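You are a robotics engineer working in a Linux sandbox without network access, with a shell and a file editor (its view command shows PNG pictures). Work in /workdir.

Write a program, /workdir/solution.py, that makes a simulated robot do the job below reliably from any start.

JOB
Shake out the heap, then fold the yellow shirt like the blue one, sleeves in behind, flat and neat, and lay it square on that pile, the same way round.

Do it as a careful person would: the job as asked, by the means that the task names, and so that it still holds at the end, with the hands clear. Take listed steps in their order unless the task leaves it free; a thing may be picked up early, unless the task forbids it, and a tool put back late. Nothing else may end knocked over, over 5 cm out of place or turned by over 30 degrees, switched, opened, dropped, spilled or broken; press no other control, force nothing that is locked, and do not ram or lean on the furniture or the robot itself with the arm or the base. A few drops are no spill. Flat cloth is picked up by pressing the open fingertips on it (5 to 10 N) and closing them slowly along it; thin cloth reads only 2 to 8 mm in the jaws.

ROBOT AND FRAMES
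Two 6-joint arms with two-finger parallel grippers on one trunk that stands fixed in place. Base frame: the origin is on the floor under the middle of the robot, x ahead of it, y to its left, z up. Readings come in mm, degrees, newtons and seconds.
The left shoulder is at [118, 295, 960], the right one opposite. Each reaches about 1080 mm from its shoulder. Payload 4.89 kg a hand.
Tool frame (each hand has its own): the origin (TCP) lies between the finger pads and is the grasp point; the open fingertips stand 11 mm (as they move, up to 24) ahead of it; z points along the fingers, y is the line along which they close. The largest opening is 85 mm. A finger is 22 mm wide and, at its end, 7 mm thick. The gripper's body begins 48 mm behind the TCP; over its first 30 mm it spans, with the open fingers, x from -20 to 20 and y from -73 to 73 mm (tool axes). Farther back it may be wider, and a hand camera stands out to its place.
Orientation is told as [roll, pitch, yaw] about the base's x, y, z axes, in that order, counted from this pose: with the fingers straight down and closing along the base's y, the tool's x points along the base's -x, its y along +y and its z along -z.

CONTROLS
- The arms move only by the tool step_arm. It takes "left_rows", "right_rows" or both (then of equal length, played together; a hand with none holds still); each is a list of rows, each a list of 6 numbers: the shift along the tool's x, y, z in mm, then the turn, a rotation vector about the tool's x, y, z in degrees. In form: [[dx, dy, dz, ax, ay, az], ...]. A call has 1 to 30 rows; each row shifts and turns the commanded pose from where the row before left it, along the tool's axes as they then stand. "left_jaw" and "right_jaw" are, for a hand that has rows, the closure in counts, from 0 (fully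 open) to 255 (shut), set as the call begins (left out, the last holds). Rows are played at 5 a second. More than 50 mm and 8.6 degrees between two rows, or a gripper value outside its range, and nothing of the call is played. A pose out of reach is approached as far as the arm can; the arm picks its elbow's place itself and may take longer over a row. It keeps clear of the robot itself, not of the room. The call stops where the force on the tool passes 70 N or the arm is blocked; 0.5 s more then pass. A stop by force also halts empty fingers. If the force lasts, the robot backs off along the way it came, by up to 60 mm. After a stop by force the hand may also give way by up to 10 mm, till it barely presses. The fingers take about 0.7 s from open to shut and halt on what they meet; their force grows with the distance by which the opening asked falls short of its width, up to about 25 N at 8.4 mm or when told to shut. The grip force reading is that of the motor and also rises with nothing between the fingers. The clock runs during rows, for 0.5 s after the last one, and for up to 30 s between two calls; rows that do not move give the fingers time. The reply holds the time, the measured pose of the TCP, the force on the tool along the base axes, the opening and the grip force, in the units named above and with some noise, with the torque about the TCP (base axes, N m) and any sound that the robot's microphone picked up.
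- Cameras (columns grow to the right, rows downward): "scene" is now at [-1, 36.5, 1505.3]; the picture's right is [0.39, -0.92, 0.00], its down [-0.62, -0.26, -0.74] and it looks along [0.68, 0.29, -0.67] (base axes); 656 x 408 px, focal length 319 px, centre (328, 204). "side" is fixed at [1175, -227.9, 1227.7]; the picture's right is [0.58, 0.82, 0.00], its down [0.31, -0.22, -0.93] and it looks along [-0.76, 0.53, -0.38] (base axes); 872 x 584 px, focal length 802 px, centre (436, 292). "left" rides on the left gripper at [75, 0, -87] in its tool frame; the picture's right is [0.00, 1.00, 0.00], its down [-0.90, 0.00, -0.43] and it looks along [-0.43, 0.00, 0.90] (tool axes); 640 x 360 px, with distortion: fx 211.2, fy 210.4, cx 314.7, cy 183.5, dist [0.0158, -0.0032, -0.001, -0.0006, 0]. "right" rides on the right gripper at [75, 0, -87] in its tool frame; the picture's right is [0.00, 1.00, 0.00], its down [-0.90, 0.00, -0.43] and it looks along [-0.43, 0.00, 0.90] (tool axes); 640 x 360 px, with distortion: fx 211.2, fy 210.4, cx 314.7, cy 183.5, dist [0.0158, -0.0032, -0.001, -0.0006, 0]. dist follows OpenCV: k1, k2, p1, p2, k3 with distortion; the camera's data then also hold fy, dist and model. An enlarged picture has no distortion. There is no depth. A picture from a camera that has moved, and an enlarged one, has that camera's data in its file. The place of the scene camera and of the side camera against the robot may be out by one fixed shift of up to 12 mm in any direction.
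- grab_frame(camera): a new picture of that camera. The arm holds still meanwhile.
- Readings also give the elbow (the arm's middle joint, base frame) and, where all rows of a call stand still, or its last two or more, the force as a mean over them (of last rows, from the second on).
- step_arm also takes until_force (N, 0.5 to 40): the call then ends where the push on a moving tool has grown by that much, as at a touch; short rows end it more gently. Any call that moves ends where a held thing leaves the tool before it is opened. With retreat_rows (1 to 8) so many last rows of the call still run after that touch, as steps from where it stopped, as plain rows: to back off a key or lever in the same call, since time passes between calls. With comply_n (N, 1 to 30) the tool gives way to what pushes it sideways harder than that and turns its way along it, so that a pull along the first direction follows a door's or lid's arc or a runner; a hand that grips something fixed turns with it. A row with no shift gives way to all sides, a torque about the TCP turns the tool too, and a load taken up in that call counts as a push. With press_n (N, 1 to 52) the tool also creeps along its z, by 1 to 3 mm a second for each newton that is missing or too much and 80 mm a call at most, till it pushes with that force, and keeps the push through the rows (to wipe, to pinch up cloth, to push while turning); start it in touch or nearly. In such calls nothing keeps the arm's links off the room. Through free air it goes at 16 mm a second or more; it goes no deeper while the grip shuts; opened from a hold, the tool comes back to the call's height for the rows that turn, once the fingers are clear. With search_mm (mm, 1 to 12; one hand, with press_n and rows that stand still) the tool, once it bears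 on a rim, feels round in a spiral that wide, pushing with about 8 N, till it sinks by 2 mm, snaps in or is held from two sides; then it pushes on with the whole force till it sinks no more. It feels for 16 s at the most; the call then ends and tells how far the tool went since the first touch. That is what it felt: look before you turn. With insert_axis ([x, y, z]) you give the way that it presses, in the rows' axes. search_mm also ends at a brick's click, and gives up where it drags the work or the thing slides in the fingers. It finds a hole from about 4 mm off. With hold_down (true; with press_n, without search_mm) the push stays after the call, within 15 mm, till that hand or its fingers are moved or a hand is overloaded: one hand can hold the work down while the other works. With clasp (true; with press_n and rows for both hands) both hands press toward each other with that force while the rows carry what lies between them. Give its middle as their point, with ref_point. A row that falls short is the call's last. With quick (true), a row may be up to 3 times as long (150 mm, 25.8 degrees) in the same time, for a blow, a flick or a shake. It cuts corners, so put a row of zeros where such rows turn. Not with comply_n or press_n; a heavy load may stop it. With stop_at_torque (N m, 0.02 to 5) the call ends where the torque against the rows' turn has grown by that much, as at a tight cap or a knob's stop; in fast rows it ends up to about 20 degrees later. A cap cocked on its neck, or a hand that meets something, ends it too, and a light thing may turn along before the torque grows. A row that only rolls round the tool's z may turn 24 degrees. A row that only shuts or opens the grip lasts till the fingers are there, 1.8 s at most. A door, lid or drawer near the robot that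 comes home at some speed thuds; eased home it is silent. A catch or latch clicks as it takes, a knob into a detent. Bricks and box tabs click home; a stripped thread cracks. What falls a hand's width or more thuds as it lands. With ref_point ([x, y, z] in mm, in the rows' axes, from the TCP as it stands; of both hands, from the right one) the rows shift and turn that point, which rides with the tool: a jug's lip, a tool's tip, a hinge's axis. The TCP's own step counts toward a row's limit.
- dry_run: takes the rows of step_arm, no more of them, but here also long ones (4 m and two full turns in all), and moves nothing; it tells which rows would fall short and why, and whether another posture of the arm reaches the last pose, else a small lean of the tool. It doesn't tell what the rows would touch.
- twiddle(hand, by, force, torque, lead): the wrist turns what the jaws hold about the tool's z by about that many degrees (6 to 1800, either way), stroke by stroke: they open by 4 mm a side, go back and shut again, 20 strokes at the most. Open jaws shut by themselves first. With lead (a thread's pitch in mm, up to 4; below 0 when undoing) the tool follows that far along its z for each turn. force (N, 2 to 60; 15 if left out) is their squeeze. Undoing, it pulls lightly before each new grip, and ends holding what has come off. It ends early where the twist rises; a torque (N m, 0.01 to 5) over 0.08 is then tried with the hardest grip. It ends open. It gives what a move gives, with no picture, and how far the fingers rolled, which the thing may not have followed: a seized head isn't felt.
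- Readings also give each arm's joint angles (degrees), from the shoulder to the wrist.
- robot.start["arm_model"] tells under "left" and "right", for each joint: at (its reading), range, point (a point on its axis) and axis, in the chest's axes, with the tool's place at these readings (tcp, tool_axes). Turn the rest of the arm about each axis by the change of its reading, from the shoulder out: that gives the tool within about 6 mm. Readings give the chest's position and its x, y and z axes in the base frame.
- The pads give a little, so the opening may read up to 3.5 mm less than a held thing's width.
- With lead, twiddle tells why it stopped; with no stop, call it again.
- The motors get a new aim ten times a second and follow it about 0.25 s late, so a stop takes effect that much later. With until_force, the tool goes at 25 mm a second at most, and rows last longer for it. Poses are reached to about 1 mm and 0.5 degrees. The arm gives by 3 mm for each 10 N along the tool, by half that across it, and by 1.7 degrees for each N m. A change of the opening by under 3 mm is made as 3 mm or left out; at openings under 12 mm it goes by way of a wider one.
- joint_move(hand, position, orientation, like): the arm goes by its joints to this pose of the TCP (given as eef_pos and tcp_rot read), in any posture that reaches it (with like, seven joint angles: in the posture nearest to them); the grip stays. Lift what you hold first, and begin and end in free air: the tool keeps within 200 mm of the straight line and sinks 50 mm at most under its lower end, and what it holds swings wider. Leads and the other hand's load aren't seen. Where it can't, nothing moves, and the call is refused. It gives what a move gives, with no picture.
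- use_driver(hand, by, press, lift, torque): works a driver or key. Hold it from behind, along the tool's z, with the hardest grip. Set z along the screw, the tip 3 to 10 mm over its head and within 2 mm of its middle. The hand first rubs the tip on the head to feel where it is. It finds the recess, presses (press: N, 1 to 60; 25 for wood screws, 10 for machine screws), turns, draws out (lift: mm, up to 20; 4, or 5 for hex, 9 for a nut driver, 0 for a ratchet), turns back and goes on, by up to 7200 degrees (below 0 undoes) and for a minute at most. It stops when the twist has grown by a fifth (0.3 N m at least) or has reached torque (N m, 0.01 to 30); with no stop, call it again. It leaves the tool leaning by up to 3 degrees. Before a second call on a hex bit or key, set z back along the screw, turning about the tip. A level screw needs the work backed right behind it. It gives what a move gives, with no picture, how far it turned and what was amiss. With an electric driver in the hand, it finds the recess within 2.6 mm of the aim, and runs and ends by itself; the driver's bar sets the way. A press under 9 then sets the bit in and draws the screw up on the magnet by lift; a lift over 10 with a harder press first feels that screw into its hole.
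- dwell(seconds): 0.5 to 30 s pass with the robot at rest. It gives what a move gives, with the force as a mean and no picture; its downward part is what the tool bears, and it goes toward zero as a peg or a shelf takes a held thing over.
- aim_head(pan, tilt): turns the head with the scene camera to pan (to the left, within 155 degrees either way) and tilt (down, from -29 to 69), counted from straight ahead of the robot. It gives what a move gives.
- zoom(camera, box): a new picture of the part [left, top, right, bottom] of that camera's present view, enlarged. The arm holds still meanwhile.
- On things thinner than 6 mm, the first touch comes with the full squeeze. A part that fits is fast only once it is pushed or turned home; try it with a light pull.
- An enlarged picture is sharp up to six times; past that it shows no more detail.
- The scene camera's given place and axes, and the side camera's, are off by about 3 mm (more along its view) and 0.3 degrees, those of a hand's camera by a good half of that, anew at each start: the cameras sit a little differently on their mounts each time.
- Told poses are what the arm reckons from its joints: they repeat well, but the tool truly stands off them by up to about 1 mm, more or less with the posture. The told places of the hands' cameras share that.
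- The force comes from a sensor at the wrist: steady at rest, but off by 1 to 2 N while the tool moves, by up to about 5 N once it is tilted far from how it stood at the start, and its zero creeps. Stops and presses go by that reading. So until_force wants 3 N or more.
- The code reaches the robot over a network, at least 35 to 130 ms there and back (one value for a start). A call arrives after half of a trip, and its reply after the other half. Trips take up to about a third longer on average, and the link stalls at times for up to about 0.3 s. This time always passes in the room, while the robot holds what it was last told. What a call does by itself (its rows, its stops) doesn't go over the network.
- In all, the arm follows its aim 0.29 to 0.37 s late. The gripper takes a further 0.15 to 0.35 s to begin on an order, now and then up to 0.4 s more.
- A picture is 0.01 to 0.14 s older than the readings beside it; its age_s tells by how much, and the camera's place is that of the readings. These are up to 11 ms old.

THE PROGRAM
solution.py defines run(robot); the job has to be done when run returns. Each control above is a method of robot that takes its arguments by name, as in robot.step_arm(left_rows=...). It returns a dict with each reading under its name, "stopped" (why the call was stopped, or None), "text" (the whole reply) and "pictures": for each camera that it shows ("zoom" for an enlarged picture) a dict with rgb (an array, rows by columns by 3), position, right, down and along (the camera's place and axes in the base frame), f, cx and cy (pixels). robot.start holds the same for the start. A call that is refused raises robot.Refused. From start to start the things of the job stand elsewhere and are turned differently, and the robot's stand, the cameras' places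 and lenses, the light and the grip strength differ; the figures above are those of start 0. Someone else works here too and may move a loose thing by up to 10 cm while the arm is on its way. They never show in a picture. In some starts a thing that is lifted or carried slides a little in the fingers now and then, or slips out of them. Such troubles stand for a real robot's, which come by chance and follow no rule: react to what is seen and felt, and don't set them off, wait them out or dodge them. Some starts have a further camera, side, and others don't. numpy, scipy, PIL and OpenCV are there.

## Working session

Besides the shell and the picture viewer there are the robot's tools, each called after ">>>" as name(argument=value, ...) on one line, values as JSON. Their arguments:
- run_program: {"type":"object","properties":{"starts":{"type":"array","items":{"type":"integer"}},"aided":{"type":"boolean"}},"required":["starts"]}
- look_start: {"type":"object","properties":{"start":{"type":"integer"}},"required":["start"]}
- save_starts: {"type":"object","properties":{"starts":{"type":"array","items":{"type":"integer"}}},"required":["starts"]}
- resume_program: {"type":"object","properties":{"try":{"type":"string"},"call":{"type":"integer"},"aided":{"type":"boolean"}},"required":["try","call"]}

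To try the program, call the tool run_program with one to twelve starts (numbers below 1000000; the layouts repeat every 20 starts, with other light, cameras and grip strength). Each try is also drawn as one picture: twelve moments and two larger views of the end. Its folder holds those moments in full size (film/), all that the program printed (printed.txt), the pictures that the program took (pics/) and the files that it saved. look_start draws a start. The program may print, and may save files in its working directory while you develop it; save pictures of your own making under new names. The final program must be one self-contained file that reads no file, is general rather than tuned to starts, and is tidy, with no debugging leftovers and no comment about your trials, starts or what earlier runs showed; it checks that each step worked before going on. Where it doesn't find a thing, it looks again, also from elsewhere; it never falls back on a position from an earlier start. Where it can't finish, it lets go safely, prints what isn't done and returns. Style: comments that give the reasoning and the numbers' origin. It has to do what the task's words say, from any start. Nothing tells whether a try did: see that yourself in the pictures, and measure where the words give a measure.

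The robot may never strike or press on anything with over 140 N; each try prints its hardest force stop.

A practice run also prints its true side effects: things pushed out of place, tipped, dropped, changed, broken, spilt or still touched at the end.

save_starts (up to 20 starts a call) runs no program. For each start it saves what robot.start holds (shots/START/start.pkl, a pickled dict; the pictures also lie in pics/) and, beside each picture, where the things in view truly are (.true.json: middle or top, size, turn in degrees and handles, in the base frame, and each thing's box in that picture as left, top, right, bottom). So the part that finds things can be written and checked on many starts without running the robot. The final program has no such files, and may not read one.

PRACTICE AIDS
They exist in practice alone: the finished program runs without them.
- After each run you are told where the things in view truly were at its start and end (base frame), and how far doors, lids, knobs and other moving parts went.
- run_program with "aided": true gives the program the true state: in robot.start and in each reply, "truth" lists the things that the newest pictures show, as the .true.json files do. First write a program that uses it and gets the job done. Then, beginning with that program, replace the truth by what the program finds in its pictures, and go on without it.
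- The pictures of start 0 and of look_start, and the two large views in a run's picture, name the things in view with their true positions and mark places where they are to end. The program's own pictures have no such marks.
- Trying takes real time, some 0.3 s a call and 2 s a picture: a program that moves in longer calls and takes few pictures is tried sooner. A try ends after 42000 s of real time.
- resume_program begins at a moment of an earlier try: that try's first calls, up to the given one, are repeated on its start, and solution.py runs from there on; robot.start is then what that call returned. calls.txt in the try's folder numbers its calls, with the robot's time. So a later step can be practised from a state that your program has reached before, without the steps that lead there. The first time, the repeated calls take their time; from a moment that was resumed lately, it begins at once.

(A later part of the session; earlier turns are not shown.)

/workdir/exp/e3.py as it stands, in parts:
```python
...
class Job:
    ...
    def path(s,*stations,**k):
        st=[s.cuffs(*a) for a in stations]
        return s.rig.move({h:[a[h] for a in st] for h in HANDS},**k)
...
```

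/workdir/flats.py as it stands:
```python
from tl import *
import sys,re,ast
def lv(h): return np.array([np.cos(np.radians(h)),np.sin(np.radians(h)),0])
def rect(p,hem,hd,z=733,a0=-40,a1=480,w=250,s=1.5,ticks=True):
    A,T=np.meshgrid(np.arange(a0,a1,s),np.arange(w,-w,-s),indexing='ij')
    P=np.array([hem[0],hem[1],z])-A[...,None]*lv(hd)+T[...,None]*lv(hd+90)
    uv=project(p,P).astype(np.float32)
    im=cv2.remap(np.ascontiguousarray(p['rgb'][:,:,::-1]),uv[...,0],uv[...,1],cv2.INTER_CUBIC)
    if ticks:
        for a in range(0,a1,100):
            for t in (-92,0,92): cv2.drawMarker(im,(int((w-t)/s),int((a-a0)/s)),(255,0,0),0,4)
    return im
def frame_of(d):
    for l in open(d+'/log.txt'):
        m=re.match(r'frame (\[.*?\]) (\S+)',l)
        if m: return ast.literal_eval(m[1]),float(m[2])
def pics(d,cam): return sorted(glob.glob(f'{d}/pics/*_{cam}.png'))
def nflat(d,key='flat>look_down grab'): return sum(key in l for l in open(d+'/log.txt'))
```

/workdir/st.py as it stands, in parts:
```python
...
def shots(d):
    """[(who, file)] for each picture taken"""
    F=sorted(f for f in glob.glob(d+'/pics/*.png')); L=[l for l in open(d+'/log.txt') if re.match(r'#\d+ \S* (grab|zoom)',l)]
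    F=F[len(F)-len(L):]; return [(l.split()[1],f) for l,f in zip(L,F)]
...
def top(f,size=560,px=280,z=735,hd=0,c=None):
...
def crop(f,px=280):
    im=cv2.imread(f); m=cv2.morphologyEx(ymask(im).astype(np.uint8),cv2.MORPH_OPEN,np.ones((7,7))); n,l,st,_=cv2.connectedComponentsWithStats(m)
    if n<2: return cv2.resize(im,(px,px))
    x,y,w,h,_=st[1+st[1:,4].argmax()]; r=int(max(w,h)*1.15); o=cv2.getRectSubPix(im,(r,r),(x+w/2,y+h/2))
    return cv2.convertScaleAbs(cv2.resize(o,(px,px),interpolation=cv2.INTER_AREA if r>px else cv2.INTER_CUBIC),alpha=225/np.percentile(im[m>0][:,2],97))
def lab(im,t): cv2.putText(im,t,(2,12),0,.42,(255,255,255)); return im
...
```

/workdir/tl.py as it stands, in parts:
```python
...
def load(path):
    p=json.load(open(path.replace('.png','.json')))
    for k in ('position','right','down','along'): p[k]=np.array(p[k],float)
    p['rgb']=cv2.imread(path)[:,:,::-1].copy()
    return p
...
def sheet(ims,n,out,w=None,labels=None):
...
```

View /workdir/v/a.png

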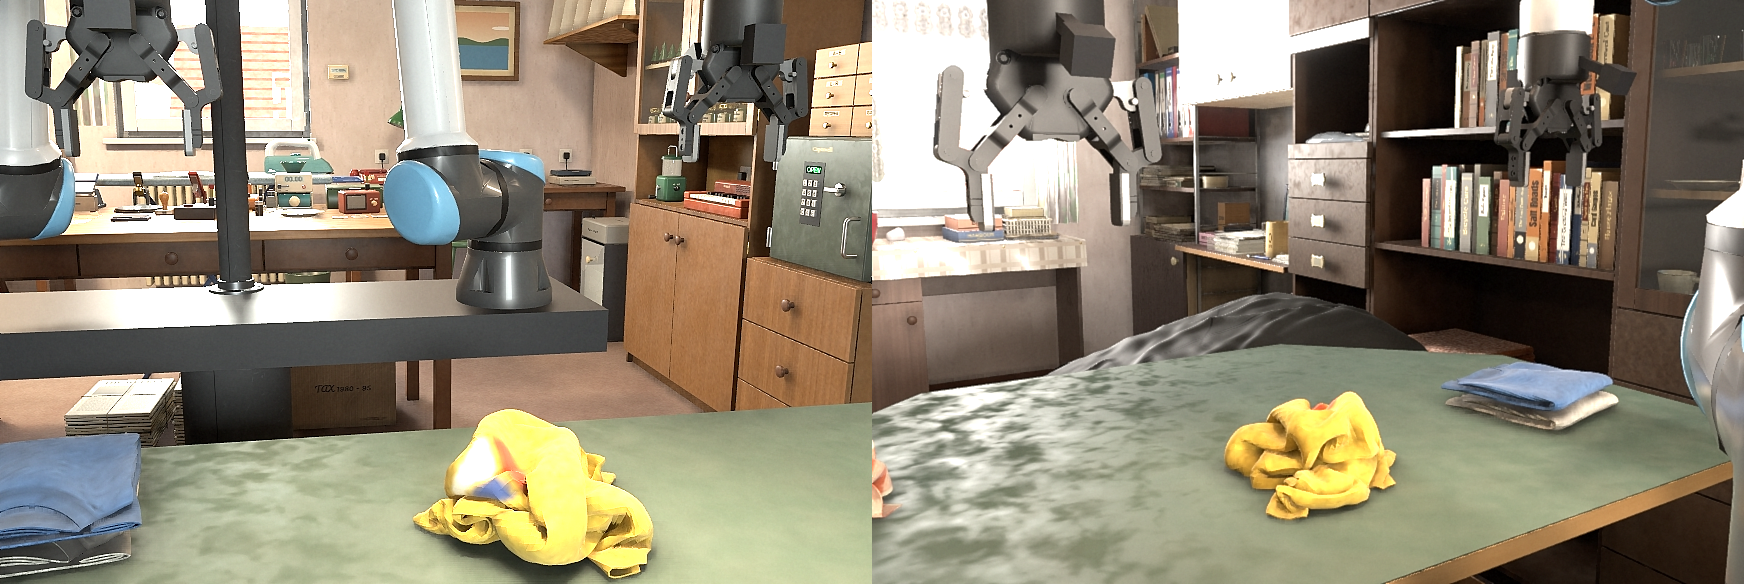

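```bash
cd /workdir; cat > /tmp/q5.py <<'EOF'
import sys; sys.path.insert(0,'/workdir')
from st import *
ims=[]
for k in(2,9,18):
    S=shots(f'runs/011_start{k}'); i=[n for n,(w,f) in enumerate(S) if 'fold_in_half' in w][0]; S=[(w,f) for w,f in S[i:] if 'find_pile' not in w]
    if k==2: print([(w.split('>',1)[1][:30],f[-9:]) for w,f in S])
    row=[top(S[0][1],420)]+[crop(f) for w,f in S[2:] if 'zoom' in f]+[top([f for w,f in S if 'inspect' in w][0],320,z=785)]
    ims+=[lab(im,str(k)) for im in (row+[row[0]*0]*6)[:6]]
sheet(ims,6,'v/a.png')
EOF
python3 /tmp/q5.py; sed -n '/def drape_on_pile/,/def inspect/p' exp/src_011/d_fold.py; grep -h "drape.*press_n" runs/011_start{2,9,18}/log.txt | cut -c90-260
```

```text
[('fold_in_half>measure_strip>loo', '_left.png'), ('fold_in_half>measure_strip>loo', '_zoom.png'), ('drape_on_pile>measure_strip>lo', '_left.png'), ('drape_on_pile>measure_strip>lo', '_zoom.png'), ('drape_on_pile', '_zoom.png'), ('inspect>look_down', 'right.png'), ('inspect', '_zoom.png')]
    def drape_on_pile(self):
        """Hung by its fold, the packet is drawn out over the pile from the collar on,
        which turns it face up."""
        rig = self.rig
        self.find_pile(rig.pile.middle)
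        width, stray, length = self.measure_strip(self.length / 2, 12)
        fold, span, facing = self.hem, max(width - 42, 144), self.hem.heading - 180
        pile = Frame(rig.pile.middle, rig.pile.heading)
        drop, far = length + 2, (length + 18) / 2 + V("far", 6)
        stops = [self.pair(fold.at(14), facing, span),
                 self.pair(fold.at(25, 0, 45), facing, span),
                 self.pair(fold.at(80, 0, drop), facing, span),
                 self.pair(fold.at(50, 20, drop + 100), facing + 20, span),
                 self.pair((fold.at(50, 20, drop + 110) + pile.at(far, 0, drop + 50)) / 2,
                           (facing + pile.heading) / 2 + 10, span),
                 self.pair(pile.at(far + 25, 0, drop + 35), pile.heading, span, 15)]
        stops += [self.pair(pile.at(far - back, 0, z), pile.heading, span, trail)
                  for back, z, trail in ((0, drop - 6, 15), (.45 * drop, .7 * drop, 30),
                                         (drop - 16, 42, 45), (drop - 2, 16, 50))]
        self.pinch(stops, V("last_opening", 40), 8)
        self.carry(stops[1:6], 220, smooth=4, rest=1)
        rig.close_up([pile.at(far, 150, 250), pile.at(far, -150, -60)])
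        self.carry(stops[6:], 150, down=True, smooth=2)
        self.let_go(36, -28 * level(pile.heading))
        self.hem = pile

    def inspect(self):
: 255} t=170.6 real=6737 | l [688, 205, 761] [0, 6, 4] F[0.9, -1.1, 6.7] w7.0 | r [536, 194, 758] [0, -12, 4] F[-1.9, -0.9, 7.3] w0.0 
real=7181 | r [537, 194, 759] [0, -12, 4] F[-2.4, 1.3, 8.1] w3.9 
: 255} t=175.2 real=7017 | l [721, 162, 763] [0, 6, 13] F[-0.5, -0.1, 6.7] w6.0 | r [572, 128, 762] [0, -12, 13] F[-1.2, -0.5, 8.1] w3.2 
: 255} t=170.0 real=6108 | l [714, 248, 760] [0, 6, 10] F[0.6, -0.3, 6.1] w3.2 | r [566, 222, 763] [0, -12, 10] F[-0.1, -0.5, 6.8] w4.8 
```

View /workdir/v/a.png

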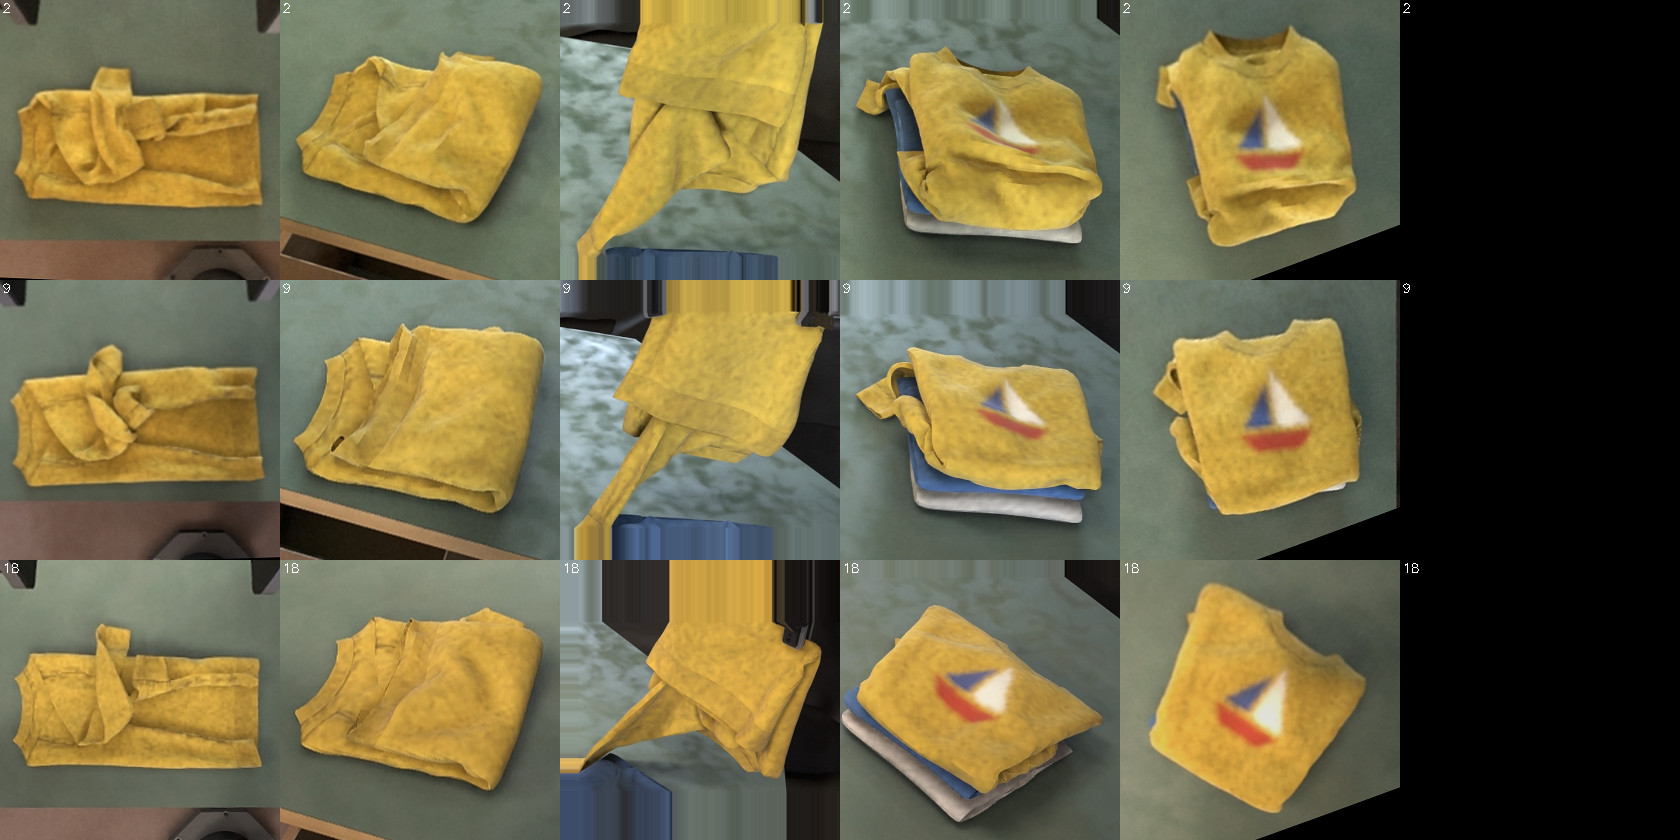

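```bash
cd /workdir
cat > /tmp/q6.py <<'EOF'
import sys; sys.path.insert(0,'/workdir')
import pickle,numpy as np
s=pickle.load(open('shots/8/start.pkl','rb')); p=s['pictures']['side']
def ray(u,v): return np.array(p['along'])+(u-p['cx'])/p['f']*np.array(p['right'])+(v-p['cy'])/p['f']*np.array(p['down'])
def at(u,v,ax,val): r=ray(u,v); return (np.array(p['position'])+r*(val-p['position'][ax])/r[ax]).round()
for z in(797,): print('base',at(504,298,2,z),'front',at(606,310,2,z),at(0,335,2,z),'back',at(0,293,2,z),'post',at(236,289,2,z))
x=at(606,310,2,797)[0]; print('bottom',at(606,351,0,x))
print([(j['range']) for j in s['arm_model']['left']['joints']] if 'joints' in s['arm_model']['left'] else s['arm_model']['left'])
EOF
python3 /tmp/q6.py; cat sim.py | head -70
```

```text
base [ -1. 432. 797.] front [114. 564. 797.] [ 122. -299.  797.] back [-188. -401.  797.] post [-155.   -8.  797.]
bottom [114. 567. 732.]
{'at': [-34.81, -7.87, 0.0, 112.65, 104.87, 90.02, -34.78], 'range': [[-170.0, 170.0], [-95.0, 112.0], [0.0, 0.0], [2.0, 164.0], [-66.0, 273.0], [-170.0, 170.0], [-175.0, 175.0]], 'point': [[60.0, 420.0, 0.0], [138.8, 306.7, 0.0], [138.8, 306.7, 0.0], [16.2, 381.0, 421.0], [327.4, 597.4, 321.0], [399.9, 493.1, 321.0], [482.1, 550.3, 221.1]], 'axis': [[0.0, 0.0, -1.0], [-0.5708, 0.8211, 0.0], [0.0, 0.0, 0.0], [-0.5708, 0.8211, 0.0], [0.5708, -0.8211, 0.0], [0.8211, 0.5708, 0.0015], [-0.001, -0.0012, 1.0]], 'slides': [False, False, False, False, False, False, False], 'tcp': [482.3, 550.5, 79.1], 'tool_axes': [[-1.0, -0.0005, -0.001], [-0.0005, 1.0, 0.0012], [0.001, 0.0012, -1.0]]}
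"""Mock robot with my own cloth model."""
import sys,time,pickle,copy,types,numpy as np,cv2
from mock import Mock,Rot,DOWN,H,EDGE,lv
from cloth import Shirt,v4
from tl import sheet
def tiplen(w): return 24-13*(w/85)**2.7
class Sim(Mock):
    def __init__(s,i,**k):
        super().__init__(i); s.c=Shirt(**k); s.q={h:(s.p[h][0].copy(),s.p[h][1].copy()) for h in H}; s.w={h:85. for h in H}; s.goal=dict(s.w); s.pin={h:None for h in H}; s.drag={h:None for h in H}
        s.read={h:85. for h in H}; s.asleep=False; s.film=[]; s.every=None; s.t=0; s.stop={h:0 for h in H}; s.lift={h:0 for h in H}
        b=s.T['folded blue shirt']; s.pm=np.array([*b['centre'][:2],781.]); s.ph=b['yaw']+90; s.pile=np.array([s.pm+124*lv(s.ph+45+90*k) for k in range(4)])
    def support(s,p): d=p-s.pm; return 781 if max(abs(d@lv(s.ph)),abs(d@lv(s.ph+90)))<88 else 730
    def low(s,h,p,R,w):
        """how far the hand is too deep"""
        out=-99
        for sg in(1,-1):
            t=p+R@[0,sg*(w/2+3.5),tiplen(w)]; z=t[2]-11*abs(R[2,0])-3.5*abs(R[2,1]); f=s.support(t)
            if z<f+45: out=max(out,f+(s.lift[h] if s.drag[h] else s.c.layers(t,z+3)*s.c.par[0])+.6-z)
        return out
    def boxes(s):
        B=[]
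        for h in H:
            p,R=s.q[h]; w=s.w[h]
            for sg in(1,-1): B.append([p+R@[0,sg*(w/2+5),tiplen(w)-35],*R.T,(12,5.6,35.3+(14 if s.drag[h] else 0))])
            B.append([p+R@[0,0,-75],*R.T,(20,40+w*.39,27)])
        B.append([s.pm-[0,0,40],lv(s.ph),lv(s.ph+90),(0,0,1),(88,88,41)]); B=v4(B); B[:,4,3]=.8; return B
    def tick(s,poses,rate):
        c=s.c; dt=c.DT*c.SUB; B0=s.boxes(); s.t+=dt
        for h in H:
            p,R=s.q[h]=poses.get(h,s.q[h]); X=c.X[:,:3]
            if s.goal[h]>s.w[h]+.01:
                if s.pin[h]: c.W[s.pin[h][0]]=1; s.pin[h]=None
                s.w[h]=s.read[h]=min(s.goal[h],s.w[h]+120*dt)
            elif s.goal[h]<s.w[h]-.01 and not s.pin[h]:
                if s.goal[h]<3 and not s.drag[h]:
                    L=(X-p)@R; w=s.w[h]; on=s.low(h,p,R,w)>-1.5
                    k=np.flatnonzero(on&(abs(L[:,0])<15)&(abs(abs(L[:,1])-w/2-7)<8)&(abs(L[:,2]-tiplen(w)-14)<20)); mid=on&(abs(L[:,0])<25)&(abs(L[:,1])<w/2)&(abs(L[:,2]-24)<30)
                    n=[c.layers(p+R@[0,sg*(w/2+3.5),22]) for sg in(1,-1)]; s.lift[h]=min(max(n),4)*c.par[0]*on
                    s.stop[h]=(sum(n) if on else 0)*c.par[0]; c.X[mid,2]+=.4; c.V[mid,2]+=.12; s.drag[h]=(k,np.sign(L[k,1])); c.W[k]=0
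                old=s.w[h]; s.w[h]=s.read[h]=max(s.goal[h],old-rate*dt)
                if s.drag[h]:
                    k,sg=s.drag[h]; c.G[k,:3]=sg[:,None]*R[:,1]*[1,1,0]*(s.w[h]-old)/2/c.SUB; L=(X-p)@R
                    ins=np.flatnonzero((abs(L[:,0])<13)&(abs(L[:,1])<s.w[h]/2+2)&(L[:,2]<25)&(L[:,2]>-14))
                    if s.w[h]<=max(3.6,s.stop[h],.35*len(ins)):
                        c.W[k]=1; s.drag[h]=None; s.pin[h]=(ins,L[ins]); c.W[ins]=0; s.read[h]=.6*s.w[h] if len(ins) else 0.
            if s.pin[h]: k,L=s.pin[h]; c.G[k,:3]=(p+L@R.T-X[k])/c.SUB
        B=s.boxes(); B0[:,4]=B[:,4]
        if s.asleep and abs(B-B0).max()>1e-3 and min(np.min(np.sum((c.X-b[0])**2,axis=1)) for b in B[:6])<60**2: s.asleep=False
        if not s.asleep: c.tick(np.ascontiguousarray(np.concatenate([B0,(B-B0)/c.SUB],1)))
        if s.every and s.t>=s.next: s.next+=s.every[0]; s.film.append(s.every[1](s))
    def record(s,dt,f): s.every=(dt,f); s.next=s.t
    def step_arm(s,**k):
        t0=time.process_time(); hs=[h for h in H if h+'_rows' in k]; tr={}
        for h in hs:
            p,R=s.p[h]; tr[h]=[np.c_[R,p]]
            for r in k[h+'_rows']: p=p+R@r[:3]; R=R@Rot.from_rotvec(r[3:],degrees=True).as_matrix(); tr[h].append(np.c_[R,p])
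        super().step_arm(**k); n=len(tr[h])-1; dt=s.c.DT*s.c.SUB; press='press_n' in k; rate=30 if press else 110; T=n*.2+.7
        if 'until_force' in k: tr={h:[tr[h][0],np.c_[s.p[h][1],s.p[h][0]]] for h in hs}; n=1; T=.9
        if press:
            for h in hs:
                p,R=s.p[h]; d=(s.low(h,p,R,s.w[h])-3)*np.array([0,0,1.]); tr[h]=tr[h][:1]+[m+np.c_[np.zeros((3,3)),d] for m in tr[h][1:]]
                if h+'_jaw' in k: T=max(T,.6+s.w[h]/rate)
        ts=np.arange(0,T,dt); ker=np.ones(int(.2/dt))
        for h in hs:
            M=np.array(tr[h]).reshape(-1,12); M=np.stack([np.convolve(np.interp(np.arange(-.4,T,dt),np.arange(n+1)*.2,x),ker/len(ker),'valid')[:len(ts)] for x in M.T],1).reshape(-1,3,4)
            U,_,Vt=np.linalg.svd(M[:,:,:3]); tr[h]=(M[:,:,3],U@Vt)
        ex={h:max(0,s.q[h][0][2]-tr[h][0][0][2]) for h in hs}; want=dict(ex)
        for j,t in enumerate(ts):
            for h in hs:
                if t>.3 and h+'_jaw' in k: s.goal[h]=85*(1-k[h+'_jaw']/255)
```

```bash
cd /workdir
for r in 011 012; do for d in runs/${r}_start*; do echo -n "${d#runs/} "; grep -E "fold_first_side>(pinch step 2 \{'press|carry step (1|2)[0-9] )" $d/log.txt | head -2 | sed -E 's/.*\| l \[[^]]*\] (\[[^]]*\]) F\[[^]]*\] (w[0-9.]*) \| r \[[^]]*\] (\[[^]]*\]) F\[[^]]*\] (w[0-9.]*).*/\2 \4/' | tr '\n' ';'; grep "^pull" $d/log.txt | tail -1 | tr '\n' ' '; grep -E "^neck" $d/log.txt | tail -1 | cut -c5-70| tr '\n' ' ';  grep -o "'lies_open': [0-9.]*" $d/log.txt | sort | tail -1 | cut -c13-; done; done; sed -n 1,200p cloth.py | grep -n "730" | cut -c1-220
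```

```text
011_start0 w2.9 w3.9;w2.9 w3.6; [363.36, -32.0] 16.0 3.32 [20.0, -4.2, -53.1] 100480.0  0.7
011_start1 w3.1 w3.1;w2.9 w3.1;pull 18 2.35  [324.24, 2.0] 8.0 2.71 [19.3, 0.8, -11.5] 99200.0  0.69
011_start11 w2.7 w3.4;w2.3 w3.0;pull 18 1.9  [343.74, 4.0] -12.0 0.94 [6.6, 2.8, -2.4] 99380.0  0.71
011_start12 w3.2 w4.3;w3.2 w2.3;pull 33 2.35  [326.3, 14.0] 0.0 1.44 [15.5, -0.0, -11.4] 99332.0  0.69
011_start14 w1.9 w2.7;w1.9 w2.3;pull 49 0.4  [354.59, -36.0] 8.0 4.46 [10.8, -1.6, -54.2] 86596.0  0.62
011_start16 w3.6 w2.9;w3.1 w1.9;pull 18 1.9  [316.2, 16.0] 4.0 0.62 [10.5, -0.2, -10.9] 98124.0  0.68
011_start18 w4.0 w3.6;w3.6 w3.2;pull 25 2.0  [337.14, 16.0] -4.0 1.02 [5.9, -0.5, -8.6] 110320.0  0.77
011_start2 w3.5 w3.5;w2.7 w3.1;pull 33 2.55  [334.9, 16.0] -4.0 0.75 [5.8, -0.4, -8.4] 102508.0  0.7
011_start3  [356.52, -20.0] 20.0 3.3 [23.5, -2.7, -77.6] 101228.0  0.71
011_start5 w2.9 w3.2;w2.9 w3.2;pull 18 2.65  [334.2, 18.0] -8.0 1.24 [5.7, 0.6, -6.2] 111536.0  0.77
011_start8 w3.6 w3.6;w3.2 w3.6;pull 25 2.95  [340.46, 10.0] -4.0 0.67 [9.0, 1.0, -4.8] 107888.0  0.73
011_start9 w4.0 w3.2;w3.6 w3.2;pull 18 2.2  [330.8, 24.0] -4.0 2.13 [7.8, -1.0, -9.6] 99428.0  0.71
012_start0 w3.6 w3.1;w3.1 w3.1;pull 28 1.35  [336.02, 30.81] -11.54 0.99 [7.6, -0.1, -4.8] 105696.0  0.73
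012_start10 w3.9 w3.6;w3.6 w3.1;pull 20 1.7  [341.66, 18.49] -10.09 1.04 [9.3, 1.1, -4.1] 114480.0  0.81
012_start13 w4.0 w4.0;w3.5 w3.5;pull 20 3.35  [337.87, 0.79] -0.47 0.85 [9.3, -1.9, -5.6] 112480.0  0.77
012_start15 w3.7 w3.7;w3.1 w3.1;pull 20 1.75  [331.29, 16.79] -1.87 0.55 [8.1, -2.7, -8.0] 111104.0  0.77
012_start17  0.67
012_start18 w3.6 w2.4;w3.2 w2.4;pull 28 2.2  [337.38, 36.0] -12.74 0.61 [7.3, 0.2, -4.1] 105296.0  0.75
012_start19 w1.3 w3.2;w0.0 w2.9; [342.34, 14.41] -10.41 1.4 [10.6, -1.4, -4.1] 115588.0  0.8
012_start3 w4.4 w4.0;w4.0 w3.6;pull 20 2.6  [340.87, 15.29] -7.58 0.61 [8.0, 0.8, -4.6] 111056.0  0.77
012_start4 w4.4 w3.6;w4.0 w2.9;pull 12 1.55  [339.39, 18.3] -6.07 0.35 [11.7, 0.2, -6.1] 106240.0  0.72
012_start6 w3.6 w3.6;w3.2 w3.2;pull 12 1.75  [321.77, 29.82] -8.94 0.9 [5.3, -1.2, -6.7] 97088.0  0.75
012_start7 w3.2 w3.6;w3.2 w3.2;pull 12 1.55  [339.63, 20.71] -7.15 0.67 [9.4, -2.0, -6.7] 112292.0  0.76
012_start9 w3.2 w3.6;w2.8 w3.6;pull 20 2.05  [340.26, 12.68] -6.13 1.3 [9.2, -2.3, -6.7] 113548.0  0.8
```

```bash
cd /workdir && cat cloth.py | cut -c1-260 | sed -n 1,95p; sed -n 70,110p sim.py | cut -c1-260; grep -n "EDGE" mock.py | cut -c1-250
```

```text
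"""Own XPBD stand-in for the shirt (design aid only)."""
import numpy as np, cv2
from scipy.spatial import Delaunay
from jit import K
@K
def broad(X:'V',PI:'I',PU:'S',P:'V',npt:'i',T:'I',nt:'i',head:'I',nxt:'I',cell:'I',pairs:'I',r:'f',PR:'V',TR:'V'):
    for i in range(npt):
        p=X[PI[2*i]]*(1.-PU[i])+X[PI[2*i+1]]*PU[i]; P[i]=p; q=min(max((p+1000.)*.05,0.),139.)
        c=(int(q.x)*140+int(q.y))*140+int(q.z); cell[i]=c; nxt[i]=head[c]; head[c]=i
    ret=0
    for t in range(nt):
        ia=T[3*t]; ib=T[3*t+1]; ic=T[3*t+2]; a=X[ia]; b=X[ib]; e=X[ic]
        lo=min(max((min(min(a,b),e)-r+1000.)*.05,0.),139.); hi=min(max((max(max(a,b),e)+r+1000.)*.05,0.),139.)
        n=cross(b-a,e-a); n=n/sqrt(dot(n,n)+1e-9)
        m1=cross(b-a,n); m1=m1/sqrt(dot(m1,m1)+1e-9); m2=cross(e-b,n); m2=m2/sqrt(dot(m2,m2)+1e-9); m3=cross(a-e,n); m3=m3/sqrt(dot(m3,m3)+1e-9)
        for x in range(int(lo.x),int(hi.x)+1):
            for y in range(int(lo.y),int(hi.y)+1):
                for z in range(int(lo.z),int(hi.z)+1):
                    j=head[(x*140+y)*140+z]
                    for k in range(999):
                        if j<0:
                            k=999
                            continue
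                        i=j; j=nxt[j]; d=P[i]-a; s=dot(d,n)
                        if s*s<r*r and dot(d,m1)<r*.7 and dot(d,m3)<r*.7 and dot(P[i]-b,m2)<r*.7:
                            u=PI[2*i]; v=PI[2*i+1]
                            if u!=ia and u!=ib and u!=ic and v!=ia and v!=ib and v!=ic and ret<99000:
                                q=PR[i]-TR[t]; q=q*q; mode=0
                                if q.x+q.y<1600. and q.w>2.: mode=1
                                elif q.z>1600.: mode=2
                                if q.x+q.y+max(q.w-2.,0.)*999.>260.: pairs[3*ret]=i; pairs[3*ret+1]=t; pairs[3*ret+2]=mode; ret+=1
    for i in range(npt): head[cell[i]]=-1
@K
def sub(X:'V',O:'V',Vl:'V',W:'S',G:'V',n:'i',E:'I',L:'S',ne:'i',B:'I',BW:'V',nb:'i',PI:'I',PU:'S',T:'I',pairs:'I',npr:'i',BX:'V',nbx:'i',par:'S',g:'f',up:'f',steps:'i'):
    h=par[0]; mu=par[1]; mut=par[2]; damp=par[3]; ks=par[4]; floor=par[5]; bd=par[6]; kc=par[7]
    for it in range(steps):
        for i in range(n):
            O[i]=X[i]; X[i]=X[i]+(Vl[i]*damp+g)*W[i]+G[i]*(1.-W[i])
        for k in range(nb):
            i0=B[4*k]; i1=B[4*k+1]; i2=B[4*k+2]; i3=B[4*k+3]; w=BW[k]
            r=(O[i0]+Vl[i0]*bd)*w.x+(O[i1]+Vl[i1]*bd)*w.y+(O[i2]+Vl[i2]*bd)*w.z+(O[i3]+Vl[i3]*bd)*w.w
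            X[i0]-=r*w.x*W[i0]; X[i1]-=r*w.y*W[i1]; X[i2]-=r*w.z*W[i2]; X[i3]-=r*w.w*W[i3]
        for k in range(ne):
            i0=E[2*k]; i1=E[2*k+1]; d=X[i1]-X[i0]; s=1.-L[k]/sqrt(dot(d,d)+1e-9); d=d*min(max(s*ks,s*kc),max(s*ks,(s+.15)*.2))/(W[i0]+W[i1]+1e-9)
            X[i0]+=d*W[i0]; X[i1]-=d*W[i1]
        for k in range(npr):
            i=pairs[3*k]; t=3*pairs[3*k+1]; j0=PI[2*i]; j1=PI[2*i+1]; pu=PU[i]; i0=T[t]; i1=T[t+1]; i2=T[t+2]
            a=X[i0]; e1=X[i1]-a; e2=X[i2]-a; d=X[j0]*(1.-pu)+X[j1]*pu-a; m=cross(e1,e2); mm=dot(m,m)+1e-9; s=dot(d,m)
            if s*s>h*h*mm: continue
            mode=pairs[3*k+2]; wrong=0
            if mode==2 and s<0.: continue
            if mode==1 and s>0.: wrong=1
            q=cross(d,m)/mm; u=-dot(q,e2); v=dot(q,e1)
            if min(min(u,v),1.-u-v)<0.:
                if wrong==1: continue
                if u<0. and u<v and u<1.-u-v: u=0.; v=min(max(dot(d,e2)/dot(e2,e2),0.),1.)
                elif v<0. and v<1.-u-v: v=0.; u=min(max(dot(d,e1)/dot(e1,e1),0.),1.)
                else: q=e2-e1; v=min(max(dot(d-e1,q)/dot(q,q),0.),1.); u=1.-v
            d=d-e1*u-e2*v; s=dot(d,d)
            if s>h*h: continue
            s=sqrt(s)+1e-6; m=d/s; pen=h-s; w0=1.-u-v; fr=mu
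            if mode==1: fr=mu*.5
            if wrong==1: m=-m; pen=.004; fr=0.
            rel=d-(O[j0]*(1.-pu)+O[j1]*pu-O[i0]*w0-O[i1]*u-O[i2]*v); rn=dot(rel,m); pen=min(pen,max(-rn,0.)+.015*pen); rel=rel-m*rn
            c=m*pen-rel*min(1.,fr*min(pen,.03)/sqrt(dot(rel,rel)+1e-14))
            c=c/(W[j0]*(1.-pu)*(1.-pu)+W[j1]*pu*pu+W[i0]*w0*w0+W[i1]*u*u+W[i2]*v*v+.05)
            X[j0]+=c*W[j0]*(1.-pu); X[j1]+=c*W[j1]*pu; X[i0]-=c*W[i0]*w0; X[i1]-=c*W[i1]*u; X[i2]-=c*W[i2]*v
        for b in range(nbx):
            j0=10*b
            for k in range(4): BX[j0+k]+=BX[j0+5+k]
            a=BX[j0]; e1=BX[j0+1]; e2=BX[j0+2]; e3=BX[j0+3]; w=BX[j0+4]; mm=dot(w,w)
            for i in range(n):
                d=X[i]-a
                if dot(d,d)>mm: continue
                u=dot(d,e1); v=dot(d,e2); s=dot(d,e3); p1=w.x-max(u,-u); p2=w.y-max(v,-v); p3=w.z-max(s,-s); pen=min(min(p1,p2),p3)
                if pen<=0.: continue
                if p1<=pen: m=e1*u
                elif p2<=pen: m=e2*v
                else: m=e3*s
                m=m/sqrt(dot(m,m)+1e-12); pen=min(pen,.5); rel=X[i]-O[i]-BX[j0+5]-BX[j0+6]*u-BX[j0+7]*v-BX[j0+8]*s; rel=rel-m*dot(rel,m)
                X[i]+=(m*pen-rel*min(1.,w.w*pen/sqrt(dot(rel,rel)+1e-14)))*W[i]
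        for i in range(n):
            pen=floor-X[i].z
            if pen>0.:
                rel=X[i]-O[i]; rel=rel-rel*up; X[i]+=up*pen-rel*min(1.,mut*pen/sqrt(dot(rel,rel)+1e-14))*W[i]
            d=X[i]-O[i]; Vl[i]=d*min(1.,1.3/sqrt(dot(d,d)+1e-12))
@K
def raster(P:'V',T:'I',A:'V',nt:'i',Z:'S',Out:'V',w:'i',h:'i',top:'f'):
    for t in range(nt):
        a=P[T[3*t]]; b=P[T[3*t+1]]-a; c=P[T[3*t+2]]-a; det=b.x*c.y-b.y*c.x
        lo=min(max(a+min(min(b,c),0.),0.),top); hi=min(max(a+max(max(b,c),0.),0.),top)
        if det*det>1e-9 and a.z>10. and (a+b).z>10. and (a+c).z>10.:
            for y in range(int(lo.y),int(hi.y)+1):
                for x in range(int(lo.x),int(hi.x)+1):
                    dx=float(x)-a.x; dy=float(y)-a.y; u=(dx*c.y-dy*c.x)/det; v=(b.x*dy-b.y*dx)/det; z=(a+b*u+c*v).z
                if t>.3 and h+'_jaw' in k: s.goal[h]=85*(1-k[h+'_jaw']/255)
                if j%5==0: m=min(j+5,len(ts)-1); want[h]=max(0,s.low(h,tr[h][0][m],tr[h][1][m],s.w[h]))
                ex[h]+=np.clip(want[h]-ex[h],-.1,.3)
            s.tick({h:(tr[h][0][j]+[0,0,ex[h]],tr[h][1][j]) for h in hs},rate)
        for h in hs:
            if press: s.p[h]=(s.q[h][0]+.35*k['press_n']*s.q[h][1][:,2],s.p[h][1])
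            s.r[h+'_eef_pos']=s.q[h][0].round(1).tolist(); s.r[h+'_ft_force']=[0,0,round(1.9*float(ex[h]),1)]
        if all(s.pin[h] and len(s.pin[h][0]) for h in H):
            a,b=(s.pin[h][0] for h in H); d=s.c.X[a,:3].mean(0)-s.c.X[b,:3].mean(0); L=np.linalg.norm(d); F=.4*max(L+3-np.linalg.norm(s.c.R[a].mean(0)-s.c.R[b].mean(0)),0)*d/L
            s.r['left_ft_force']=(-F).round(1).tolist(); s.r['right_ft_force']=F.round(1).tolist()
        for h in H: s.r[h+'_gripper_width']=round(float(s.read[h]),1)
        if not s.asleep:
            for _ in range(40): s.tick({},rate)
            s.asleep=np.percentile(abs(s.c.V),99)/s.c.DT<4
        s.cpu+=time.process_time()-t0; return s.r
    def dwell(s,seconds):
        for _ in range(int(seconds*250)): s.tick({},110)
        return s.r
    def render(s,c,size,name):
        t0=time.process_time(); im=np.zeros((*size,3),np.uint8); im[:]=(85,65,55); A=np.array([c['right'],c['down'],c['along']]).T
        def poly(P,col):
            Q=(np.array(P,float)-c['position'])@A; out=[]
            for a,b in zip(Q,np.roll(Q,-1,0)):
                if a[2]>20: out.append(a)
                if (a[2]>20)!=(b[2]>20): out.append(a+(b-a)*(20-a[2])/(b[2]-a[2]))
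            if out: o=np.array(out); cv2.fillConvexPoly(im,cv2.convexHull(np.int32(16*(o[:,:2]/o[:,2:]*c['f']+[c['cx'],c['cy']]))),col,cv2.LINE_8,4)
        E=EDGE[s.i]; poly([(E,-300,730),(E+810,-300,730),(E+810,940,730),(E,940,730)],(80,85,68))
        poly(s.pm+(s.pile-s.pm)*.96,(60,85,130)); poly([s.pm+60*lv(s.ph)+14*lv(60*k) for k in range(6)],(45,65,100))
        Q=(s.c.X[:,:3]-c['position'])@A; Q[:,:2]=Q[:,:2]/np.maximum(Q[:,2:],1)*c['f']+[c['cx'],c['cy']]; _,Z=s.c.draw(im,Q,None,.7)
        for b in s.boxes()[[0,1,3,4]]:
            q=(b[0,:3]-c['position'])@A
            if q[2]<150: poly([b[0,:3]+(b[4,:3]*np.array(g))@b[1:4,:3] for g in((1,1,1),(1,-1,1),(-1,-1,1),(-1,1,1),(1,1,-1),(1,-1,-1),(-1,-1,-1),(-1,1,-1))],(30,28,28))
        s.cpu+=time.process_time()-t0; s.last=im
        return dict(pictures={name:dict(c,rgb=im)},truth=[dict(name='yellow shirt',own_corners=[s.c.at(130,t).round().tolist() for t in(-330,330)]),s.T['folded blue shirt']])
    def s1(s,hem,hd,up=-1):
        """as laid by the cuffs, yoke on top"""
        c=s.c; c.flat(hem[:2],hd,up); a,t=c.R.T; line=np.maximum(a-205,0)+0*t; r=7-up*c.lay*.95; f=lv(hd)
        sl=(abs(t)>152); th=np.clip((a-195)/7,0,np.pi); A=np.minimum(a,195)+r*np.sin(th)-np.maximum(a-217,0); z=739-r*np.cos(th)
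        A[sl]=412-a[sl]; z[sl]=739+r[sl]; c.X[:,:3]+=(a-A)[:,None]*f; c.X[:,2]=z; s.dwell(.6)
def build(*files):
    src=''.join(open('/workdir/'+f).read() for f in (*files,'src/dev.py'))+'\nT0=0; LIMIT=1e12\n'; import linecache
5:EDGE={0:515,1:465,2:465,3:515,4:515,5:415,6:465,7:515,8:415,9:515,10:465,11:365,12:415,13:465,14:465,15:465,16:465,17:415,18:465,19:465}
49:        E=EDGE[s.i]; poly([(E,-300,730),(E+810,-300,730),(E+810,940,730),(E,940,730)],(80,85,68))
```

```bash
cd /workdir && grep -n "s.par=" cloth.py | cut -c1-200; python3 - <<'EOF'
import re
s=open('cloth.py').read()
s=s.replace("kc=par[7]\n","kc=par[7]; edge=par[8]\n").replace("""            pen=floor-X[i].z
            if pen>0.:""","""            pen=floor-X[i].z; u=X[i].x-edge
            if pen>0. and u>0. and u<pen: X[i]-=fw*u*W[i]
            if pen>0. and u>=pen:""").replace("up:'f',steps:'i')","up:'f',fw:'f',steps:'i')")
open('cloth.py','w').write(s)
EOF
grep -n "sub(" cloth.py | tail -2 | cut -c1-330; grep -n "def tick" -A6 cloth.py | cut -c1-250
```

```text
137:        s.par=np.array([h,mu,mut,1-2.5*s.DT,.6,731.,4.,kc]); s.W=np.ones(n); s.G=np.zeros((n,4)); s.V=np.zeros((n,4)); s.O=np.zeros((n,4)); s.flat((700,150),-90,1)
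34:def sub(X:'V',O:'V',Vl:'V',W:'S',G:'V',n:'i',E:'I',L:'S',ne:'i',B:'I',BW:'V',nb:'i',PI:'I',PU:'S',T:'I',pairs:'I',npr:'i',BX:'V',nbx:'i',par:'S',g:'f',up:'f',fw:'f',steps:'i'):
146:        sub(s.X,s.O,s.V,s.W,s.G,s.n,s.E,s.L,len(s.E),s.B,s.BW,len(s.B),s.PI,s.PU,s.T,PAIRS,s.np,boxes,len(boxes),s.par,(0,0,-9810*s.DT**2,0),(0,0,1,0),s.SUB)
143:    def tick(s,boxes):
144-        m=len(s.PU); P=np.empty((m,4)); a=np.empty(m,int); b=np.empty(m,int)
145-        s.np=broad(s.X,s.PI,s.PU,P,m,s.T,len(s.T),HEAD,a,b,PAIRS,s.par[0]+3.,s.PR,s.TR)
146-        sub(s.X,s.O,s.V,s.W,s.G,s.n,s.E,s.L,len(s.E),s.B,s.BW,len(s.B),s.PI,s.PU,s.T,PAIRS,s.np,boxes,len(boxes),s.par,(0,0,-9810*s.DT**2,0),(0,0,1,0),s.SUB)
147-    def at(s,a,t): return s.X[np.argmin(np.hypot(*(s.R-(a,t)).T)),:3].copy()
148-    def layers(s,p,below=1e9):
149-        a,b,c=(s.X[s.T[:,k],:2]-p[:2] for k in range(3)); cr=lambda a,b:a[:,0]*b[:,1]-a[:,1]*b[:,0]; u,v,w=cr(a,b),cr(b,c),cr(c,a)
```

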